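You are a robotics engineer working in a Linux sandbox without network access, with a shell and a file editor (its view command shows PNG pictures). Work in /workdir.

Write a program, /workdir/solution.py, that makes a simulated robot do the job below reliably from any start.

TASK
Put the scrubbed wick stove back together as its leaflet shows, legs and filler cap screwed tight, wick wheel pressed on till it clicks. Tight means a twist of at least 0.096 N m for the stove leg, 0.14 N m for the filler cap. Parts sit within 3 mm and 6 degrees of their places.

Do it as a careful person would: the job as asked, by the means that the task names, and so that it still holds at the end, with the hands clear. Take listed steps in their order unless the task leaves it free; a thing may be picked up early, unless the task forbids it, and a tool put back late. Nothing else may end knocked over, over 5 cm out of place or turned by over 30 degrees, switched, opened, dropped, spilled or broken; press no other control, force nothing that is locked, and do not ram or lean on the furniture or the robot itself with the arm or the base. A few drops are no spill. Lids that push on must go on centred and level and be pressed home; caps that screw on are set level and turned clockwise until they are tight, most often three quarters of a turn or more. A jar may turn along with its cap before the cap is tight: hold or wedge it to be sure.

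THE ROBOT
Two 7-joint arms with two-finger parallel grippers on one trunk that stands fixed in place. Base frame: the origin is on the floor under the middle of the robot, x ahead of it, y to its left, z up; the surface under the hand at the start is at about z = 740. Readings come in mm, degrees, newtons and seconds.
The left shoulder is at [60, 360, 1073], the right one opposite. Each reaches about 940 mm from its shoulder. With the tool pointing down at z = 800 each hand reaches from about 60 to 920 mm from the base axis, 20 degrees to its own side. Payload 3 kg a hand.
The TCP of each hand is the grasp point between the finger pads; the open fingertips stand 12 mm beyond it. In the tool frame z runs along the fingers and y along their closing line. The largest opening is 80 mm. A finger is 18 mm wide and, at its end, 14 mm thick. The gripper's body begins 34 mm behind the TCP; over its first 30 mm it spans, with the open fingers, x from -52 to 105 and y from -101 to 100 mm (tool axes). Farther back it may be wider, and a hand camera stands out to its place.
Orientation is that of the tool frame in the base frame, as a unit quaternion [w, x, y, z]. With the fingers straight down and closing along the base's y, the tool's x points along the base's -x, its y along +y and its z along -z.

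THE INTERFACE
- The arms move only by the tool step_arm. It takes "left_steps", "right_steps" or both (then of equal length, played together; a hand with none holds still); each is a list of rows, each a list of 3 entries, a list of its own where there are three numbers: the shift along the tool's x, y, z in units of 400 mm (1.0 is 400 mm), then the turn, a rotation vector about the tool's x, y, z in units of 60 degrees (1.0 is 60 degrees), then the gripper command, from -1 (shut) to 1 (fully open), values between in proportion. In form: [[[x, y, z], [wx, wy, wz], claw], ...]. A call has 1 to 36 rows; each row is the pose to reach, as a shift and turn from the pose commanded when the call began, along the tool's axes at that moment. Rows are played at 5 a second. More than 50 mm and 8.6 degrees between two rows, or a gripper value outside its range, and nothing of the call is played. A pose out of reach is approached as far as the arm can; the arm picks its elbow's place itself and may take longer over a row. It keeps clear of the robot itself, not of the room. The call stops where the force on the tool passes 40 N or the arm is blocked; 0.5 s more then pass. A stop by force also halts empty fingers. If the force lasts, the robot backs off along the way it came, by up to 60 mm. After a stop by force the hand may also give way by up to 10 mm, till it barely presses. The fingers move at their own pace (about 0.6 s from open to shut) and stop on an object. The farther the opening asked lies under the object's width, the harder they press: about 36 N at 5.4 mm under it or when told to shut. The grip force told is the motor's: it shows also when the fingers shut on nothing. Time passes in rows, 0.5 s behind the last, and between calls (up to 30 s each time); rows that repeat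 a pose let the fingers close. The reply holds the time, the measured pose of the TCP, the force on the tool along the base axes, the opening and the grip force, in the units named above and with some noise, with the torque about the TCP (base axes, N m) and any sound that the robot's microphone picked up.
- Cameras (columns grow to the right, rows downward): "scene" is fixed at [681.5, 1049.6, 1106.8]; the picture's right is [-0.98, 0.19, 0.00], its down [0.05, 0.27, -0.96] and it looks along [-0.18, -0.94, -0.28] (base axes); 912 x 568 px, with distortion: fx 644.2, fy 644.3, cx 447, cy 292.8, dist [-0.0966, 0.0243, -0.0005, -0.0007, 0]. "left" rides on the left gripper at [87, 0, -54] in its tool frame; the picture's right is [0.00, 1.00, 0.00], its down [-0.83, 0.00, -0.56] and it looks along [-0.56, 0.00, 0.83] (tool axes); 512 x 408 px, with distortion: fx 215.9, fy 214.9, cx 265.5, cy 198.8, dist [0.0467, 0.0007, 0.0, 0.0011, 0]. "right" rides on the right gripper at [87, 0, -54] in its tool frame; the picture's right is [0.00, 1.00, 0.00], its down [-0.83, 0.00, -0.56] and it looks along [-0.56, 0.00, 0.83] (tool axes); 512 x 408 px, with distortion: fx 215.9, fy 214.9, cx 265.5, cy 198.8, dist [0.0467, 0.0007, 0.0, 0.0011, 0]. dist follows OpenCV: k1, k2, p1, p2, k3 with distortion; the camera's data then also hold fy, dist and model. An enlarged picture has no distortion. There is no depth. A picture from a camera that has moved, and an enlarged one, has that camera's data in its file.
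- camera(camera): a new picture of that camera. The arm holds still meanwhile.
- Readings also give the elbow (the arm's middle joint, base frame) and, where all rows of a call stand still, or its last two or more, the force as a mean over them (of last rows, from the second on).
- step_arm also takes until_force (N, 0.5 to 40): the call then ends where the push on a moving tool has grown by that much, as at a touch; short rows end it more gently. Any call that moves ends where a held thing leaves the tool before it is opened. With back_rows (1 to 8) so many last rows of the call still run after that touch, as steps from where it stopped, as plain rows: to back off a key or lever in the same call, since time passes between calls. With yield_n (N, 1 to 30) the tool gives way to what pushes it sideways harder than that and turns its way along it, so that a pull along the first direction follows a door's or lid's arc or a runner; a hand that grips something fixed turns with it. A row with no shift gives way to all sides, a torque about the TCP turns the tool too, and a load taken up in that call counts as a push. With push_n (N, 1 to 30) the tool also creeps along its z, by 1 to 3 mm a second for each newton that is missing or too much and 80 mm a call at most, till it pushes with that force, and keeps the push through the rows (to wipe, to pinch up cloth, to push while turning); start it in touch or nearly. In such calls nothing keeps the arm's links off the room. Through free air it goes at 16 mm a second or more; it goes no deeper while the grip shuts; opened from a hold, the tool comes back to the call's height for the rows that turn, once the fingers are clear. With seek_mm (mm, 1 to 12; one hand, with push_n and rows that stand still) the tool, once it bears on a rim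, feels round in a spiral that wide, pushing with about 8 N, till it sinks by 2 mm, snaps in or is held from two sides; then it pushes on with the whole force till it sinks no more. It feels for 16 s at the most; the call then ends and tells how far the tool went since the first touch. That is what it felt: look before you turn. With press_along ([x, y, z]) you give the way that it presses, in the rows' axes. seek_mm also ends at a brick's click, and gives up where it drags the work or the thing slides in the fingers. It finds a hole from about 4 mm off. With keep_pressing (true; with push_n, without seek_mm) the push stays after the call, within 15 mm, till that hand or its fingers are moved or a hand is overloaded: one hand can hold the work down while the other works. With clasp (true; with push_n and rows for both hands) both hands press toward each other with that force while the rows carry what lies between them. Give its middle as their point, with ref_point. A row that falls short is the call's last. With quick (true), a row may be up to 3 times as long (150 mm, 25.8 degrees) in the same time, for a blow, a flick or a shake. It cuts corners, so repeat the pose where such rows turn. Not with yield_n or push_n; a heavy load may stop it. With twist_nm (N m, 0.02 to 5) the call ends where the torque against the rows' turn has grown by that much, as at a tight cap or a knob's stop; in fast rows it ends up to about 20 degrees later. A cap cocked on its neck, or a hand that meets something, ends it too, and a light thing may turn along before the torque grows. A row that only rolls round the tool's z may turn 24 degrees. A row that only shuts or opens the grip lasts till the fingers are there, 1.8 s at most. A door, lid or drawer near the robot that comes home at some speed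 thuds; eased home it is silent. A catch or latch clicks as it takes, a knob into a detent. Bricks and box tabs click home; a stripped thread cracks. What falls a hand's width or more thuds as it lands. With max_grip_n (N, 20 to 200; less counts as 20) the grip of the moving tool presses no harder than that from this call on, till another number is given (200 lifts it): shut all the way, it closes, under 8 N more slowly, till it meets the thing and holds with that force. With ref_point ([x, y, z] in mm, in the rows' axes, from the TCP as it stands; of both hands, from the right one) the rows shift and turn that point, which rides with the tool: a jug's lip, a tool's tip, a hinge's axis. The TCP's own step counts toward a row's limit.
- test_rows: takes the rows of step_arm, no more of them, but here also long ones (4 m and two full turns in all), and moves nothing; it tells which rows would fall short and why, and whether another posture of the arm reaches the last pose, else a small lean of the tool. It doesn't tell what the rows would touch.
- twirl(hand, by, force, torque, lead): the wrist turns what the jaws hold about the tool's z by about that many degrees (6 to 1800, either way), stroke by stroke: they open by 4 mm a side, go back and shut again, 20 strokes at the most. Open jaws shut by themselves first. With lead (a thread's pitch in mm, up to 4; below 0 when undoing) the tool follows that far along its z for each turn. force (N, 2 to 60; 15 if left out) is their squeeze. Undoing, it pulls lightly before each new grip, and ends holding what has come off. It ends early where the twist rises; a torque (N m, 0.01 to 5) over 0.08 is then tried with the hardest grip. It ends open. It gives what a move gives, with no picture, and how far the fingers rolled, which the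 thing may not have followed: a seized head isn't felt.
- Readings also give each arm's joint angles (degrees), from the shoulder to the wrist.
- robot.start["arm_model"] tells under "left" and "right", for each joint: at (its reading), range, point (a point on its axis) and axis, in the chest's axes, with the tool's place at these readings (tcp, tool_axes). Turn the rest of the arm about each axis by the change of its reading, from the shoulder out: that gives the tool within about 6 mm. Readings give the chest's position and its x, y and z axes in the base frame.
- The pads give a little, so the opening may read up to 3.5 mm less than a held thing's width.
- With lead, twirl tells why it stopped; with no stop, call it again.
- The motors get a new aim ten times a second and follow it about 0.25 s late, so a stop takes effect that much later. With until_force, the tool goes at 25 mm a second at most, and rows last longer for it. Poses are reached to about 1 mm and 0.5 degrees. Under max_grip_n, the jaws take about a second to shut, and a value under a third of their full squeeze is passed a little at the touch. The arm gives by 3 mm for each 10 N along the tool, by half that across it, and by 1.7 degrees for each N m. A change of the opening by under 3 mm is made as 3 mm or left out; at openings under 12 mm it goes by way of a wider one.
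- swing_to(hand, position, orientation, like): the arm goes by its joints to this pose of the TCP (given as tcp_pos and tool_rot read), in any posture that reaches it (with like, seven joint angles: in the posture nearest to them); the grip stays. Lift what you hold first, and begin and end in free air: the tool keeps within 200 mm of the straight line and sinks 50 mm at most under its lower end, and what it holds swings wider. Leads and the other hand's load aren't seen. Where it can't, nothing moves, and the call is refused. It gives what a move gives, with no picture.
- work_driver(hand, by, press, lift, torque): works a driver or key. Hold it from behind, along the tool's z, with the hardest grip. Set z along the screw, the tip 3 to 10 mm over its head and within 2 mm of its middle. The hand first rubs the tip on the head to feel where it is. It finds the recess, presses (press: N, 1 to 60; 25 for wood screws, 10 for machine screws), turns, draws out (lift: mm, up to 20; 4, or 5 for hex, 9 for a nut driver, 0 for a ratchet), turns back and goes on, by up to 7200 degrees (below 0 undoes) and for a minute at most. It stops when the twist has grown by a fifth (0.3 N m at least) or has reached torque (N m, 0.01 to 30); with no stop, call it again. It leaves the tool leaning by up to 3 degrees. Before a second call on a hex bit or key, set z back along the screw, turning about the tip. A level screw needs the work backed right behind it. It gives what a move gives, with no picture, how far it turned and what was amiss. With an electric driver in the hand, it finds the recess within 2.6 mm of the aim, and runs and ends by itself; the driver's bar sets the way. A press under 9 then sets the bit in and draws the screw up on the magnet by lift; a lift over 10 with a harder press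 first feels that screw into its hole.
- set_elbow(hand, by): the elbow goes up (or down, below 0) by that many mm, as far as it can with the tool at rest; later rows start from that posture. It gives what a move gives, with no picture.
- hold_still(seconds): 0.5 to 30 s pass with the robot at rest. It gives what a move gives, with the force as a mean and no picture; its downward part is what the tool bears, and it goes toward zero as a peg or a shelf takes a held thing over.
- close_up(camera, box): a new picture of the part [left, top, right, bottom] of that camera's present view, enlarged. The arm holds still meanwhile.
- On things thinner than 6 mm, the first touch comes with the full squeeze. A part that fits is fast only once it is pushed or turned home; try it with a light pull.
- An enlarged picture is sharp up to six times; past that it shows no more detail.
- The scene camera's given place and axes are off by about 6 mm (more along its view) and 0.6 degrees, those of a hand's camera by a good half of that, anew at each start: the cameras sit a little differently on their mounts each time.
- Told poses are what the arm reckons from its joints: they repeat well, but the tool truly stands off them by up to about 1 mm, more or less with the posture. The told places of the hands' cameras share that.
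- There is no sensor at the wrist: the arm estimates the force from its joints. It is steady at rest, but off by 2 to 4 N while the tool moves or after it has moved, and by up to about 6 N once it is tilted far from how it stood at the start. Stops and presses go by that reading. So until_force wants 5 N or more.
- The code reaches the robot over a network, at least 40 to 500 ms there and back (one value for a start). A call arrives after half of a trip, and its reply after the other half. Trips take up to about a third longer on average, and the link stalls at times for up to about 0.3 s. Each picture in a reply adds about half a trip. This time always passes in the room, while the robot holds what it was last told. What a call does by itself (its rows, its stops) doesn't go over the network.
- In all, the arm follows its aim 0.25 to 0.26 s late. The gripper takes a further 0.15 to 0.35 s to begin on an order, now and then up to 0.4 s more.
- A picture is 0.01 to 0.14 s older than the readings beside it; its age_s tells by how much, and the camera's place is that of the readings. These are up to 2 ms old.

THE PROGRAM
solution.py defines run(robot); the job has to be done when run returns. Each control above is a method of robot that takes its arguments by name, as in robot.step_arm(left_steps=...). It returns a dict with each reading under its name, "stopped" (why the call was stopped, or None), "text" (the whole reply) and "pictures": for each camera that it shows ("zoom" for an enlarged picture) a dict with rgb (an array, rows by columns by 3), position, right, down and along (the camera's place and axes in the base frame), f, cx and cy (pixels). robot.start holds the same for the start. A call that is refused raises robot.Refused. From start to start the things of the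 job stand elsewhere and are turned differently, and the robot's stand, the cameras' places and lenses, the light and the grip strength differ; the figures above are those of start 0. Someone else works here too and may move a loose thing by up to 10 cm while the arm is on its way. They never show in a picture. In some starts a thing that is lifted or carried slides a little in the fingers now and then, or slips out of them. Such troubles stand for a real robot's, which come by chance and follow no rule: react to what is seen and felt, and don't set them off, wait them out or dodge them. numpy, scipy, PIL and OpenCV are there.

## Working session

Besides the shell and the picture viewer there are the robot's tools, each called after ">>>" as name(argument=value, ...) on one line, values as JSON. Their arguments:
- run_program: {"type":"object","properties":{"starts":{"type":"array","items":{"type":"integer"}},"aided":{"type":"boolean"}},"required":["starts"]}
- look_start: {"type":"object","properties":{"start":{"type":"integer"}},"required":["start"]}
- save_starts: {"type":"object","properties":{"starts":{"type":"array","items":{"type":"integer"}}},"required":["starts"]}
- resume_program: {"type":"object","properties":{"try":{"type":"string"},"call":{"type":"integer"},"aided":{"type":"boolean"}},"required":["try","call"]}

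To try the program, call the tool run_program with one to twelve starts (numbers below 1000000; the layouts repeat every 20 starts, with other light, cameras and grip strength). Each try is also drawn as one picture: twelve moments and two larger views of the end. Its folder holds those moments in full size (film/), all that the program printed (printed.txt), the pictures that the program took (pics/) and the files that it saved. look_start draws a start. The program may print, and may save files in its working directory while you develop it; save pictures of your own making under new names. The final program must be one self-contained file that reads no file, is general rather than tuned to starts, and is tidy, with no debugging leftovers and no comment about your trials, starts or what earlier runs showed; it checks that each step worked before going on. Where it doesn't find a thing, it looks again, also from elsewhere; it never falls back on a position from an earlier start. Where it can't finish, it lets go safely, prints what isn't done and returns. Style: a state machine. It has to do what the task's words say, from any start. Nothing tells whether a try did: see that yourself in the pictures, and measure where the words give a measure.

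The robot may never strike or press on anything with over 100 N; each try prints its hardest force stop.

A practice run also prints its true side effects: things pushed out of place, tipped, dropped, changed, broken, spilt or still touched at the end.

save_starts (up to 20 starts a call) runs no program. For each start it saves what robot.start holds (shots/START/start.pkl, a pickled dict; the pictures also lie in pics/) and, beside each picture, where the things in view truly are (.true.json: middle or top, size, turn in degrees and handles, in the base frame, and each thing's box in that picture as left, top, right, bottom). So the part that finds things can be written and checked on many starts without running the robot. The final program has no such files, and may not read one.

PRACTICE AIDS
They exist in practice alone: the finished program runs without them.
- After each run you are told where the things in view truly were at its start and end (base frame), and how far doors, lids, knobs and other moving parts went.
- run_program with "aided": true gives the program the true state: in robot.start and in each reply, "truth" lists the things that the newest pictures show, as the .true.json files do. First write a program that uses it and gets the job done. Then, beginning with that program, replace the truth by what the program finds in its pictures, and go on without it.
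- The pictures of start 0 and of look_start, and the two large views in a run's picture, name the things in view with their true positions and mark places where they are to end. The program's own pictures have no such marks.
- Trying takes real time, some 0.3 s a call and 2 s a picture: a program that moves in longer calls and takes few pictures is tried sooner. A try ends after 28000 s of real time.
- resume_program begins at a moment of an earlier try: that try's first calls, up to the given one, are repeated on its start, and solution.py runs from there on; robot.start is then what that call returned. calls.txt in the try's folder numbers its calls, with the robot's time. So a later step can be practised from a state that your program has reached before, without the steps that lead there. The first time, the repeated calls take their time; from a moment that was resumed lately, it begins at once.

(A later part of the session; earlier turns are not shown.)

>>> run_program(starts=[401,403,405,407,408,411,413,414,416,417,418,419])

```text
start 401: the program ran to its end; ended at 1857 s after 673 calls; force stops 0; side effects: none; picture: runs/028_start401/film.png
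truly, at the start (base frame, mm): brass wick holder middle [328.0, 168.0, 760.0], turned 158.0 degrees; brass wick holder middle [361.0, 161.0, 770.0], turned 97.0 degrees; brass wick holder middle [326.0, 273.0, 760.0], turned -153.0 degrees; brass wick holder middle [343.0, 219.0, 770.0], turned 47.0 degrees; brass wick holder middle [411.0, 93.0, 770.0], turned -176.0 degrees; brass wick holder middle [383.0, 344.0, 760.0], turned -60.0 degrees; wick trough middle [425.0, -305.0, 762.0], turned -90.0 degrees; narrow flame sleeve middle [656.0, -137.0, 785.0], turned 8.0 degrees; wide flame sleeve middle [675.0, 34.0, 786.0], turned -164.0 degrees; chimney jacket middle [625.0, -250.0, 798.0], turned -90.0 degrees; flame spreader middle [378.0, -415.0, 762.0], turned -178.0 degrees; stove top plate middle [595.0, 259.0, 757.0], turned -90.0 degrees; pot stand middle [685.0, -470.0, 766.0], turned -13.0 degrees; fuel strainer middle [350.0, -540.0, 761.0], turned 38.0 degrees; stove leg middle [395.0, 200.0, 823.0], turned -90.0 degrees; stove leg middle [395.0, 250.0, 823.0], turned -90.0 degrees
truly, at the end (base frame, mm): brass wick holder middle [485.0, -87.0, 822.0], turned 161.0 degrees; brass wick holder middle [454.0, -143.0, 822.0], turned 96.0 degrees; brass wick holder middle [453.0, -69.0, 822.0], turned -171.0 degrees; brass wick holder middle [486.0, -124.0, 822.0], turned -174.0 degrees; brass wick holder middle [422.0, -125.0, 822.0], turned -124.0 degrees; wick trough middle [453.0, -105.0, 834.0], turned -149.0 degrees; narrow flame sleeve middle [453.0, -105.0, 861.0], turned -22.0 degrees; wide flame sleeve middle [453.0, -106.0, 862.0], turned -116.0 degrees; chimney jacket middle [453.0, -106.0, 874.0], turned -87.0 degrees; flame spreader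 middle [453.0, -106.0, 901.0], turned -162.0 degrees; stove top plate middle [454.0, -107.0, 945.0], turned -89.0 degrees; pot stand middle [454.0, -106.0, 956.0], turned -29.0 degrees; stove leg middle [410.0, -185.0, 875.0], turned -87.0 degrees; stove leg middle [544.0, -104.0, 875.0], turned -88.0 degrees; stove leg middle [407.0, -29.0, 875.0], turned -87.0 degrees; filler cap middle [371.0, -108.0, 820.0], turned 115.0 degrees
pick: the flame spreader has moved

start 403: the program ran to its end; ended at 1397 s after 615 calls; force stops 0; side effects: none; picture: runs/028_start403/film.png
truly, at the start (base frame, mm): brass wick holder middle [373.0, 123.0, 770.0], turned 14.0 degrees; brass wick holder middle [317.0, 217.0, 746.0], turned 94.0 degrees; brass wick holder middle [365.0, 223.0, 770.0], turned -147.0 degrees; brass wick holder middle [353.0, 166.0, 770.0], turned 52.0 degrees; brass wick holder middle [326.0, 120.0, 760.0], turned 171.0 degrees; brass wick holder middle [358.0, 397.0, 760.0], turned 98.0 degrees; wick trough middle [362.0, -291.0, 762.0], turned 165.0 degrees; narrow flame sleeve middle [623.0, -52.0, 785.0], turned -144.0 degrees; wide flame sleeve middle [642.0, 84.0, 786.0], turned 174.0 degrees; chimney jacket middle [648.0, -220.0, 798.0], turned 70.0 degrees; flame spreader middle [416.0, -503.0, 760.0], turned 21.0 degrees; stove top plate middle [599.0, 265.0, 757.0], turned -90.0 degrees; pot stand middle [648.0, -467.0, 765.0], turned 45.0 degrees; fuel strainer middle [488.0, -504.0, 751.0], turned -94.0 degrees; stove leg middle [395.0, 250.0, 823.0], turned -90.0 degrees; stove leg middle [395.0, 300.0, 823.0], turned -90.0 degrees
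truly, at the end (base frame, mm): brass wick holder middle [454.0, -92.0, 822.0], turned 16.0 degrees; brass wick holder middle [499.0, -375.0, 756.0], turned 70.0 degrees; brass wick holder middle [422.0, -37.0, 822.0], turned -129.0 degrees; brass wick holder middle [486.0, -37.0, 822.0], turned 50.0 degrees; brass wick holder middle [486.0, -74.0, 822.0], turned 167.0 degrees; brass wick holder middle [422.0, -74.0, 822.0], turned 144.0 degrees; wick trough middle [362.0, -291.0, 762.0], turned 165.0 degrees; narrow flame sleeve middle [623.0, -52.0, 785.0], turned -144.0 degrees; wide flame sleeve middle [642.0, 84.0, 786.0], turned 174.0 degrees; chimney jacket middle [648.0, -220.0, 798.0], turned 70.0 degrees; flame spreader middle [416.0, -504.0, 760.0], turned 21.0 degrees; stove top plate middle [599.0, 265.0, 757.0], turned -90.0 degrees; pot stand middle [648.0, -468.0, 765.0], turned 45.0 degrees; stove leg middle [395.0, 250.0, 823.0], turned -90.0 degrees; stove leg middle [395.0, 300.0, 823.0], turned -90.0 degrees; stove leg middle [395.0, 350.0, 823.0], turned -90.0 degrees
not done: 1 x wick holder
not done: 1 x wick trough
not done: 3 x leg
not done: 1 x narrow sleeve
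not done: 1 x wide sleeve
not done: 1 x jacket
not done: 1 x flame spreader
not done: 1 x top plate
not done: 1 x pot stand

start 405: the program ran to its end; ended at 1828 s after 724 calls; force stops 0; side effects: none; picture: runs/028_start405/film.png
truly, at the start (base frame, mm): brass wick holder middle [679.0, 271.0, 770.0], turned -165.0 degrees; brass wick holder middle [651.0, 242.0, 770.0], turned -90.0 degrees; brass wick holder middle [603.0, 476.0, 770.0], turned -5.0 degrees; brass wick holder middle [630.0, 191.0, 770.0], turned 127.0 degrees; brass wick holder middle [507.0, 403.0, 770.0], turned -84.0 degrees; brass wick holder middle [688.0, 212.0, 770.0], turned -97.0 degrees; wick trough middle [575.0, -155.0, 762.0], turned -90.0 degrees; narrow flame sleeve middle [868.0, 19.0, 781.0], turned -87.0 degrees; wide flame sleeve middle [777.0, 244.0, 786.0], turned -172.0 degrees; chimney jacket middle [795.0, -100.0, 798.0], turned -94.0 degrees; flame spreader middle [589.0, -286.0, 762.0], turned 120.0 degrees; stove top plate middle [790.0, 435.0, 757.0], turned -89.0 degrees; pot stand middle [761.0, -288.0, 766.0], turned -176.0 degrees; fuel strainer middle [633.0, -408.0, 751.0], turned 106.0 degrees; stove leg middle [545.0, 350.0, 823.0], turned -90.0 degrees; stove leg middle [545.0, 400.0, 823.0], turned -90.0 degrees
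truly, at the end (base frame, mm): brass wick holder middle [568.0, 24.0, 822.0], turned -173.0 degrees; brass wick holder middle [632.0, 22.0, 822.0], turned -92.0 degrees; brass wick holder middle [633.0, 59.0, 822.0], turned 127.0 degrees; brass wick holder middle [601.0, 78.0, 822.0], turned -135.0 degrees; brass wick holder middle [599.0, 4.0, 822.0], turned -104.0 degrees; wick trough middle [599.0, 41.0, 834.0], turned -92.0 degrees; narrow flame sleeve middle [599.0, 41.0, 861.0], turned -170.0 degrees; wide flame sleeve middle [600.0, 41.0, 862.0], turned 133.0 degrees; chimney jacket middle [599.0, 40.0, 874.0], turned -93.0 degrees; flame spreader middle [600.0, 40.0, 901.0], turned 116.0 degrees; stove top plate middle [599.0, 41.0, 945.0], turned -92.0 degrees; pot stand middle [600.0, 42.0, 956.0], turned -150.0 degrees; stove leg middle [691.0, 39.0, 875.0], turned -92.0 degrees; stove leg middle [558.0, 120.0, 875.0], turned -88.0 degrees; stove leg middle [553.0, -35.0, 875.0], turned -86.0 degrees; filler cap middle [518.0, 44.0, 820.0], turned -118.0 degrees

start 407: the program ran to its end; ended at 1630 s after 647 calls; force stops 0; side effects: none; picture: runs/028_start407/film.png
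truly, at the start (base frame, mm): brass wick holder middle [378.0, 177.0, 760.0], turned -127.0 degrees; brass wick holder middle [366.0, 148.0, 746.0], turned 88.0 degrees; brass wick holder middle [491.0, 282.0, 770.0], turned -39.0 degrees; brass wick holder middle [474.0, 339.0, 770.0], turned 164.0 degrees; brass wick holder middle [519.0, 221.0, 770.0], turned 8.0 degrees; brass wick holder middle [589.0, 75.0, 770.0], turned -77.0 degrees; wick trough middle [475.0, -255.0, 762.0], turned -90.0 degrees; narrow flame sleeve middle [698.0, -60.0, 785.0], turned -90.0 degrees; wide flame sleeve middle [704.0, 50.0, 786.0], turned 65.0 degrees; chimney jacket middle [731.0, -188.0, 798.0], turned 5.0 degrees; flame spreader middle [445.0, -380.0, 762.0], turned -90.0 degrees; stove top plate middle [627.0, 354.0, 757.0], turned 176.0 degrees; pot stand middle [716.0, -430.0, 766.0], turned -73.0 degrees; fuel strainer middle [587.0, -482.0, 761.0], turned 87.0 degrees; stove leg middle [445.0, 250.0, 823.0], turned -90.0 degrees; stove leg middle [445.0, 300.0, 823.0], turned -90.0 degrees
truly, at the end (base frame, mm): brass wick holder middle [534.0, -36.0, 822.0], turned -123.0 degrees; brass wick holder middle [535.0, -73.0, 822.0], turned 137.0 degrees; brass wick holder middle [502.0, -18.0, 822.0], turned -37.0 degrees; brass wick holder middle [471.0, -37.0, 822.0], turned 156.0 degrees; brass wick holder middle [471.0, -74.0, 822.0], turned 4.0 degrees; brass wick holder middle [503.0, -92.0, 822.0], turned -70.0 degrees; wick trough middle [502.0, -55.0, 834.0], turned -90.0 degrees; narrow flame sleeve middle [502.0, -54.0, 861.0], turned -41.0 degrees; wide flame sleeve middle [502.0, -55.0, 862.0], turned 74.0 degrees; chimney jacket middle [503.0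, -54.0, 874.0], turned 1.0 degrees; flame spreader middle [502.0, -54.0, 901.0], turned -92.0 degrees; stove top plate middle [503.0, -55.0, 945.0], turned 151.0 degrees; pot stand middle [502.0, -55.0, 956.0], turned -90.0 degrees; stove leg middle [593.0, -54.0, 875.0], turned -74.0 degrees; stove leg middle [457.0, 22.0, 875.0], turned -88.0 degrees; stove leg middle [459.0, -134.0, 875.0], turned -87.0 degrees

start 408: the program ran to its end; ended at 1827 s after 668 calls; force stops 0; side effects: none; picture: runs/028_start408/film.png
truly, at the start (base frame, mm): brass wick holder middle [478.0, 210.0, 770.0], turned 72.0 degrees; brass wick holder middle [379.0, 319.0, 760.0], turned -173.0 degrees; brass wick holder middle [554.0, 133.0, 770.0], turned 49.0 degrees; brass wick holder middle [406.0, 144.0, 770.0], turned -42.0 degrees; brass wick holder middle [405.0, 261.0, 770.0], turned -145.0 degrees; brass wick holder middle [440.0, 409.0, 746.0], turned 180.0 degrees; wick trough middle [475.0, -255.0, 762.0], turned -90.0 degrees; narrow flame sleeve middle [762.0, -65.0, 783.0], turned 117.0 degrees; wide flame sleeve middle [678.0, 73.0, 786.0], turned -90.0 degrees; chimney jacket middle [675.0, -200.0, 798.0], turned -90.0 degrees; flame spreader middle [377.0, -493.0, 759.0], turned -6.0 degrees; stove top plate middle [632.0, 267.0, 757.0], turned -90.0 degrees; pot stand middle [701.0, -436.0, 766.0], turned -58.0 degrees; fuel strainer middle [513.0, -508.0, 751.0], turned 172.0 degrees; stove leg middle [445.0, 250.0, 823.0], turned -90.0 degrees; stove leg middle [445.0, 300.0, 823.0], turned -90.0 degrees
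truly, at the end (base frame, mm): brass wick holder middle [472.0, -75.0, 822.0], turned 86.0 degrees; brass wick holder middle [471.0, -38.0, 822.0], turned 177.0 degrees; brass wick holder middle [536.0, -74.0, 822.0], turned 34.0 degrees; brass wick holder middle [504.0, -93.0, 822.0], turned -43.0 degrees; brass wick holder middle [535.0, -37.0, 822.0], turned -14.0 degrees; brass wick holder middle [503.0, -19.0, 822.0], turned -53.0 degrees; wick trough middle [504.0, -56.0, 834.0], turned -90.0 degrees; narrow flame sleeve middle [504.0, -56.0, 861.0], turned 39.0 degrees; wide flame sleeve middle [504.0, -55.0, 862.0], turned -90.0 degrees; chimney jacket middle [504.0, -56.0, 874.0], turned -94.0 degrees; flame spreader middle [504.0, -56.0, 901.0], turned 0.0 degrees; stove top plate middle [504.0, -56.0, 945.0], turned -89.0 degrees; pot stand middle [504.0, -55.0, 956.0], turned -89.0 degrees; stove leg middle [459.0, -135.0, 875.0], turned -85.0 degrees; stove leg middle [593.0, -55.0, 875.0], turned -84.0 degrees; stove leg middle [457.0, 21.0, 875.0], turned -87.0 degrees
pick: the fuel strainer has moved

start 411: the program ran to its end; ended at 1877 s after 733 calls; force stops 0; side effects: none; picture: runs/028_start411/film.png
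truly, at the start (base frame, mm): brass wick holder middle [343.0, 332.0, 770.0], turned 155.0 degrees; brass wick holder middle [344.0, 240.0, 770.0], turned -59.0 degrees; brass wick holder middle [364.0, 202.0, 770.0], turned 31.0 degrees; brass wick holder middle [454.0, 195.0, 770.0], turned 54.0 degrees; brass wick holder middle [439.0, 271.0, 770.0], turned -50.0 degrees; brass wick holder middle [319.0, 147.0, 746.0], turned 91.0 degrees; wick trough middle [425.0, -205.0, 762.0], turned -90.0 degrees; narrow flame sleeve middle [612.0, -35.0, 785.0], turned -13.0 degrees; wide flame sleeve middle [691.0, 171.0, 786.0], turned -6.0 degrees; chimney jacket middle [571.0, -196.0, 798.0], turned 85.0 degrees; flame spreader middle [422.0, -327.0, 762.0], turned -62.0 degrees; stove top plate middle [579.0, 372.0, 757.0], turned 92.0 degrees; pot stand middle [582.0, -401.0, 766.0], turned 85.0 degrees; stove leg middle [395.0, 300.0, 823.0], turned -90.0 degrees; stove leg middle [395.0, 350.0, 823.0], turned -90.0 degrees; stove leg middle [395.0, 400.0, 823.0], turned -90.0 degrees
truly, at the end (base frame, mm): brass wick holder middle [422.0, -24.0, 822.0], turned -94.0 degrees; brass wick holder middle [422.0, 13.0, 822.0], turned -60.0 degrees; brass wick holder middle [486.0, -24.0, 822.0], turned 55.0 degrees; brass wick holder middle [454.0, -42.0, 822.0], turned -71.0 degrees; brass wick holder middle [454.0, 32.0, 822.0], turned -125.0 degrees; wick trough middle [454.0, -5.0, 834.0], turned -90.0 degrees; narrow flame sleeve middle [454.0, -5.0, 861.0], turned -32.0 degrees; wide flame sleeve middle [453.0, -5.0, 862.0], turned -9.0 degrees; chimney jacket middle [454.0, -6.0, 874.0], turned 83.0 degrees; flame spreader middle [454.0, -5.0, 901.0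], turned -62.0 degrees; stove top plate middle [454.0, -5.0, 945.0], turned 30.0 degrees; pot stand middle [454.0, -6.0, 956.0], turned 90.0 degrees; stove leg middle [544.0, -5.0, 875.0], turned -85.0 degrees; stove leg middle [409.0, -83.0, 875.0], turned -88.0 degrees; stove leg middle [409.0, 73.0, 875.0], turned -101.0 degrees; filler cap middle [371.0, -6.0, 820.0], turned -8.0 degrees
pick: the filler cap has moved

start 413: the program ran to its end; ended at 2147 s after 870 calls; force stops 0; side effects: none; picture: runs/028_start413/film.png
truly, at the start (base frame, mm): brass wick holder middle [491.0, 156.0, 770.0], turned -34.0 degrees; brass wick holder middle [479.0, 314.0, 770.0], turned 43.0 degrees; brass wick holder middle [425.0, 335.0, 770.0], turned 83.0 degrees; brass wick holder middle [363.0, 331.0, 770.0], turned -108.0 degrees; brass wick holder middle [447.0, 130.0, 770.0], turned 19.0 degrees; brass wick holder middle [461.0, 214.0, 770.0], turned 104.0 degrees; wick trough middle [425.0, -205.0, 762.0], turned -90.0 degrees; narrow flame sleeve middle [651.0, 17.0, 785.0], turned 160.0 degrees; wide flame sleeve middle [628.0, 123.0, 786.0], turned -90.0 degrees; chimney jacket middle [625.0, -150.0, 798.0], turned -90.0 degrees; flame spreader middle [333.0, -342.0, 760.0], turned 104.0 degrees; stove top plate middle [617.0, 329.0, 757.0], turned -94.0 degrees; pot stand middle [660.0, -380.0, 766.0], turned -177.0 degrees; fuel strainer middle [341.0, -409.0, 761.0], turned -67.0 degrees; stove leg middle [395.0, 300.0, 823.0], turned -90.0 degrees; stove leg middle [395.0, 350.0, 823.0], turned -90.0 degrees
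truly, at the end (base frame, mm): brass wick holder middle [471.0, -23.0, 822.0], turned -26.0 degrees; brass wick holder middle [435.0, -13.0, 822.0], turned 58.0 degrees; brass wick holder middle [426.0, 23.0, 822.0], turned 87.0 degrees; brass wick holder middle [452.0, 49.0, 822.0], turned -84.0 degrees; brass wick holder middle [497.0, 3.0, 822.0], turned 37.0 degrees; brass wick holder middle [488.0, 39.0, 822.0], turned 121.0 degrees; wick trough middle [461.0, 14.0, 834.0], turned -75.0 degrees; narrow flame sleeve middle [462.0, 14.0, 861.0], turned 103.0 degrees; wide flame sleeve middle [461.0, 14.0, 862.0], turned -46.0 degrees; chimney jacket middle [461.0, 15.0, 874.0], turned -89.0 degrees; flame spreader middle [462.0, 14.0, 901.0], turned 109.0 degrees; stove top plate middle [461.0, 14.0, 945.0], turned -75.0 degrees; pot stand middle [462.0, 14.0, 956.0], turned 165.0 degrees; stove leg middle [398.0, 77.0, 875.0], turned -75.0 degrees; stove leg middle [548.0, 36.0, 875.0], turned -73.0 degrees; stove leg middle [438.0, -74.0, 875.0], turned -82.0 degrees
pick: stopped in row 7 (left hand): the held thing left the tool; the commanded pose is now the measured one
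pick: stopped in row 7 (left hand): the held thing left the tool; the commanded pose is now the measured one
carry: stopped in row 5 (left hand): the held thing left the tool; the commanded pose is now the measured one

start 414: the program ran to its end; ended at 1542 s after 608 calls; force stops 0; side effects: none; picture: runs/028_start414/film.png
truly, at the start (base frame, mm): brass wick holder middle [430.0, 164.0, 760.0], turned 21.0 degrees; brass wick holder middle [484.0, 317.0, 770.0], turned 7.0 degrees; brass wick holder middle [578.0, 240.0, 770.0], turned -119.0 degrees; brass wick holder middle [569.0, 210.0, 770.0], turned -32.0 degrees; brass wick holder middle [526.0, 491.0, 760.0], turned -25.0 degrees; brass wick holder middle [533.0, 393.0, 770.0], turned -76.0 degrees; wick trough middle [525.0, -155.0, 762.0], turned -90.0 degrees; narrow flame sleeve middle [796.0, 72.0, 785.0], turned -132.0 degrees; wide flame sleeve middle [728.0, 173.0, 786.0], turned -90.0 degrees; chimney jacket middle [725.0, -100.0, 798.0], turned -90.0 degrees; flame spreader middle [447.0, -284.0, 762.0], turned 119.0 degrees; stove top plate middle [720.0, 436.0, 757.0], turned 129.0 degrees; pot stand middle [693.0, -329.0, 766.0], turned 94.0 degrees; fuel strainer middle [447.0, -384.0, 761.0], turned 58.0 degrees; stove leg middle [495.0, 350.0, 823.0], turned -90.0 degrees; stove leg middle [495.0, 400.0, 823.0], turned -90.0 degrees
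truly, at the end (base frame, mm): brass wick holder middle [587.0, 26.0, 822.0], turned 25.0 degrees; brass wick holder middle [523.0, 63.0, 822.0], turned 20.0 degrees; brass wick holder middle [555.0, 7.0, 822.0], turned -121.0 degrees; brass wick holder middle [586.0, 63.0, 822.0], turned -34.0 degrees; brass wick holder middle [523.0, 26.0, 822.0], turned -35.0 degrees; brass wick holder middle [554.0, 82.0, 822.0], turned -76.0 degrees; wick trough middle [555.0, 44.0, 834.0], turned -150.0 degrees; narrow flame sleeve middle [555.0, 44.0, 861.0], turned -140.0 degrees; wide flame sleeve middle [554.0, 44.0, 862.0], turned -95.0 degrees; chimney jacket middle [554.0, 44.0, 874.0], turned -91.0 degrees; flame spreader middle [555.0, 45.0, 901.0], turned 122.0 degrees; stove top plate middle [554.0, 45.0, 945.0], turned 151.0 degrees; pot stand middle [554.0, 45.0, 956.0], turned 91.0 degrees; stove leg middle [644.0, 45.0, 875.0], turned -81.0 degrees; stove leg middle [510.0, -34.0, 875.0], turned -85.0 degrees; stove leg middle [509.0, 122.0, 875.0], turned -93.0 degrees

start 416: the program ran to its end; ended at 1632 s after 627 calls; force stops 0; side effects: none; picture: runs/028_start416/film.png
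truly, at the start (base frame, mm): brass wick holder middle [462.0, 324.0, 770.0], turned 93.0 degrees; brass wick holder middle [446.0, 119.0, 770.0], turned 52.0 degrees; brass wick holder middle [443.0, 351.0, 770.0], turned 168.0 degrees; brass wick holder middle [538.0, 242.0, 770.0], turned -93.0 degrees; brass wick holder middle [419.0, 259.0, 746.0], turned -79.0 degrees; brass wick holder middle [506.0, 83.0, 770.0], turned 15.0 degrees; wick trough middle [525.0, -255.0, 762.0], turned -90.0 degrees; narrow flame sleeve middle [756.0, -87.0, 785.0], turned -80.0 degrees; wide flame sleeve middle [783.0, 63.0, 786.0], turned -111.0 degrees; chimney jacket middle [725.0, -200.0, 798.0], turned -90.0 degrees; flame spreader middle [560.0, -406.0, 762.0], turned -89.0 degrees; stove top plate middle [685.0, 309.0, 757.0], turned -83.0 degrees; pot stand middle [776.0, -408.0, 766.0], turned -89.0 degrees; fuel strainer middle [600.0, -505.0, 751.0], turned 68.0 degrees; stove leg middle [495.0, 250.0, 823.0], turned -90.0 degrees; stove leg middle [495.0, 300.0, 823.0], turned -90.0 degrees
truly, at the end (base frame, mm): brass wick holder middle [553.0, -93.0, 822.0], turned 92.0 degrees; brass wick holder middle [522.0, -74.0, 822.0], turned 53.0 degrees; brass wick holder middle [521.0, -37.0, 822.0], turned 158.0 degrees; brass wick holder middle [586.0, -74.0, 822.0], turned -65.0 degrees; brass wick holder middle [553.0, -19.0, 822.0], turned 4.0 degrees; brass wick holder middle [585.0, -37.0, 822.0], turned 14.0 degrees; wick trough middle [554.0, -56.0, 834.0], turned -29.0 degrees; narrow flame sleeve middle [554.0, -56.0, 861.0], turned -83.0 degrees; wide flame sleeve middle [554.0, -56.0, 862.0], turned -108.0 degrees; chimney jacket middle [554.0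, -56.0, 874.0], turned -83.0 degrees; flame spreader middle [554.0, -56.0, 901.0], turned -88.0 degrees; stove top plate middle [553.0, -55.0, 945.0], turned -90.0 degrees; pot stand middle [554.0, -55.0, 956.0], turned -89.0 degrees; stove leg middle [509.0, -134.0, 875.0], turned -84.0 degrees; stove leg middle [508.0, 22.0, 875.0], turned -76.0 degrees; stove leg middle [643.0, -55.0, 875.0], turned -89.0 degrees

start 417: the program ran to its end; ended at 1704 s after 647 calls; force stops 0; side effects: none; picture: runs/028_start417/film.png
truly, at the start (base frame, mm): brass wick holder middle [513.0, 372.0, 770.0], turned -3.0 degrees; brass wick holder middle [604.0, 275.0, 770.0], turned -16.0 degrees; brass wick holder middle [586.0, 414.0, 770.0], turned -122.0 degrees; brass wick holder middle [513.0, 187.0, 770.0], turned 121.0 degrees; brass wick holder middle [546.0, 133.0, 770.0], turned 178.0 degrees; brass wick holder middle [588.0, 382.0, 770.0], turned -16.0 degrees; wick trough middle [524.0, -190.0, 762.0], turned 1.0 degrees; narrow flame sleeve middle [772.0, -21.0, 785.0], turned 20.0 degrees; wide flame sleeve middle [778.0, 123.0, 786.0], turned -90.0 degrees; chimney jacket middle [775.0, -150.0, 798.0], turned -90.0 degrees; flame spreader middle [545.0, -330.0, 762.0], turned -90.0 degrees; stove top plate middle [763.0, 401.0, 757.0], turned -19.0 degrees; pot stand middle [759.0, -368.0, 766.0], turned 119.0 degrees; fuel strainer middle [596.0, -439.0, 761.0], turned -172.0 degrees; stove leg middle [545.0, 300.0, 823.0], turned -90.0 degrees; stove leg middle [545.0, 350.0, 823.0], turned -90.0 degrees
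truly, at the end (base frame, mm): brass wick holder middle [635.0, -25.0, 822.0], turned -4.0 degrees; brass wick holder middle [571.0, 12.0, 822.0], turned -27.0 degrees; brass wick holder middle [635.0, 12.0, 822.0], turned -87.0 degrees; brass wick holder middle [571.0, -25.0, 822.0], turned 120.0 degrees; brass wick holder middle [603.0, 31.0, 822.0], turned 179.0 degrees; brass wick holder middle [602.0, -43.0, 822.0], turned -19.0 degrees; wick trough middle [603.0, -7.0, 834.0], turned 90.0 degrees; narrow flame sleeve middle [604.0, -7.0, 861.0], turned 117.0 degrees; wide flame sleeve middle [603.0, -6.0, 862.0], turned -87.0 degrees; chimney jacket middle [603.0, -8.0, 874.0], turned -92.0 degrees; flame spreader middle [604.0, -7.0, 901.0], turned -90.0 degrees; stove top plate middle [602.0, -6.0, 945.0], turned 29.0 degrees; pot stand middle [603.0, -6.0, 956.0], turned 90.0 degrees; stove leg middle [557.0, -84.0, 875.0], turned -82.0 degrees; stove leg middle [558.0, 72.0, 875.0], turned -86.0 degrees; stove leg middle [693.0, -7.0, 875.0], turned -89.0 degrees

start 418: the program ran to its end; ended at 1704 s after 638 calls; force stops 0; side effects: none; picture: runs/028_start418/film.png
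truly, at the start (base frame, mm): brass wick holder middle [401.0, 317.0, 770.0], turned 86.0 degrees; brass wick holder middle [507.0, 188.0, 770.0], turned -65.0 degrees; brass wick holder middle [397.0, 153.0, 770.0], turned 111.0 degrees; brass wick holder middle [369.0, 269.0, 746.0], turned -87.0 degrees; brass wick holder middle [587.0, 164.0, 770.0], turned -21.0 degrees; brass wick holder middle [462.0, 214.0, 770.0], turned 1.0 degrees; wick trough middle [448.0, -214.0, 762.0], turned -7.0 degrees; narrow flame sleeve middle [730.0, 9.0, 785.0], turned 56.0 degrees; wide flame sleeve middle [678.0, 123.0, 786.0], turned -90.0 degrees; chimney jacket middle [675.0, -150.0, 798.0], turned -90.0 degrees; flame spreader middle [445.0, -330.0, 762.0], turned -90.0 degrees; stove top plate middle [632.0, 317.0, 757.0], turned -90.0 degrees; pot stand middle [670.0, -427.0, 766.0], turned 38.0 degrees; fuel strainer middle [493.0, -391.0, 761.0], turned -97.0 degrees; stove leg middle [445.0, 300.0, 823.0], turned -90.0 degrees; stove leg middle [445.0, 350.0, 823.0], turned -90.0 degrees
truly, at the end (base frame, mm): brass wick holder middle [536.0, 15.0, 822.0], turned -69.0 degrees; brass wick holder middle [536.0, -22.0, 822.0], turned 114.0 degrees; brass wick holder middle [504.0, -40.0, 822.0], turned -20.0 degrees; brass wick holder middle [472.0, -22.0, 822.0], turned -1.0 degrees; wick trough middle [504.0, -3.0, 834.0], turned -30.0 degrees; narrow flame sleeve middle [504.0, -2.0, 861.0], turned 57.0 degrees; wide flame sleeve middle [504.0, -3.0, 862.0], turned -79.0 degrees; chimney jacket middle [504.0, -3.0, 874.0], turned -90.0 degrees; flame spreader middle [504.0, -3.0, 901.0], turned -92.0 degrees; stove top plate middle [505.0, -3.0, 945.0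], turned -90.0 degrees; pot stand middle [505.0, -3.0, 956.0], turned 30.0 degrees; stove leg middle [594.0, -3.0, 875.0], turned -89.0 degrees; stove leg middle [459.0, -82.0, 875.0], turned -82.0 degrees; stove leg middle [459.0, 74.0, 875.0], turned -78.0 degrees; filler cap middle [421.0, -4.0, 820.0], turned 172.0 degrees; wick wheel middle [546.0, -76.0, 816.0], turned 135.0 degrees

start 419: the program ran to its end; ended at 1377 s after 605 calls; force stops 0; side effects: none; picture: runs/028_start419/film.png
truly, at the start (base frame, mm): brass wick holder middle [359.0, 231.0, 770.0], turned 174.0 degrees; brass wick holder middle [333.0, 98.0, 760.0], turned -55.0 degrees; brass wick holder middle [359.0, 259.0, 770.0], turned 10.0 degrees; brass wick holder middle [317.0, 382.0, 746.0], turned -89.0 degrees; brass wick holder middle [444.0, 261.0, 770.0], turned -45.0 degrees; brass wick holder middle [496.0, 115.0, 770.0], turned 96.0 degrees; wick trough middle [425.0, -255.0, 762.0], turned -90.0 degrees; narrow flame sleeve middle [697.0, -54.0, 785.0], turned -139.0 degrees; wide flame sleeve middle [628.0, 73.0, 786.0], turned -90.0 degrees; chimney jacket middle [651.0, -201.0, 798.0], turned -157.0 degrees; flame spreader middle [363.0, -392.0, 762.0], turned 67.0 degrees; stove top plate middle [636.0, 340.0, 757.0], turned -68.0 degrees; pot stand middle [661.0, -457.0, 765.0], turned -116.0 degrees; fuel strainer middle [406.0, -505.0, 751.0], turned 157.0 degrees; stove leg middle [395.0, 250.0, 823.0], turned -90.0 degrees; stove leg middle [395.0, 300.0, 823.0], turned -90.0 degrees
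truly, at the end (base frame, mm): brass wick holder middle [423.0, -37.0, 822.0], turned 176.0 degrees; brass wick holder middle [455.0, -92.0, 822.0], turned -54.0 degrees; brass wick holder middle [487.0, -37.0, 822.0], turned 13.0 degrees; brass wick holder middle [562.0, -314.0, 756.0], turned -110.0 degrees; brass wick holder middle [423.0, -74.0, 822.0], turned -78.0 degrees; brass wick holder middle [487.0, -74.0, 822.0], turned 93.0 degrees; wick trough middle [425.0, -255.0, 762.0], turned -90.0 degrees; narrow flame sleeve middle [697.0, -54.0, 785.0], turned -139.0 degrees; wide flame sleeve middle [628.0, 73.0, 786.0], turned -90.0 degrees; chimney jacket middle [651.0, -201.0, 798.0], turned -157.0 degrees; flame spreader middle [363.0, -392.0, 762.0], turned 67.0 degrees; stove top plate middle [636.0, 340.0, 757.0], turned -68.0 degrees; pot stand middle [661.0, -457.0, 765.0], turned -116.0 degrees; stove leg middle [513.0, 106.0, 823.0], turned -86.0 degrees; stove leg middle [395.0, 300.0, 823.0], turned -90.0 degrees; stove leg middle [395.0, 350.0, 823.0], turned -90.0 degrees
not done: 1 x wick holder
not done: 1 x wick trough
not done: 3 x leg
not done: 1 x narrow sleeve
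not done: 1 x wide sleeve
not done: 1 x jacket
not done: 1 x flame spreader
not done: 1 x top plate
not done: 1 x pot stand
```

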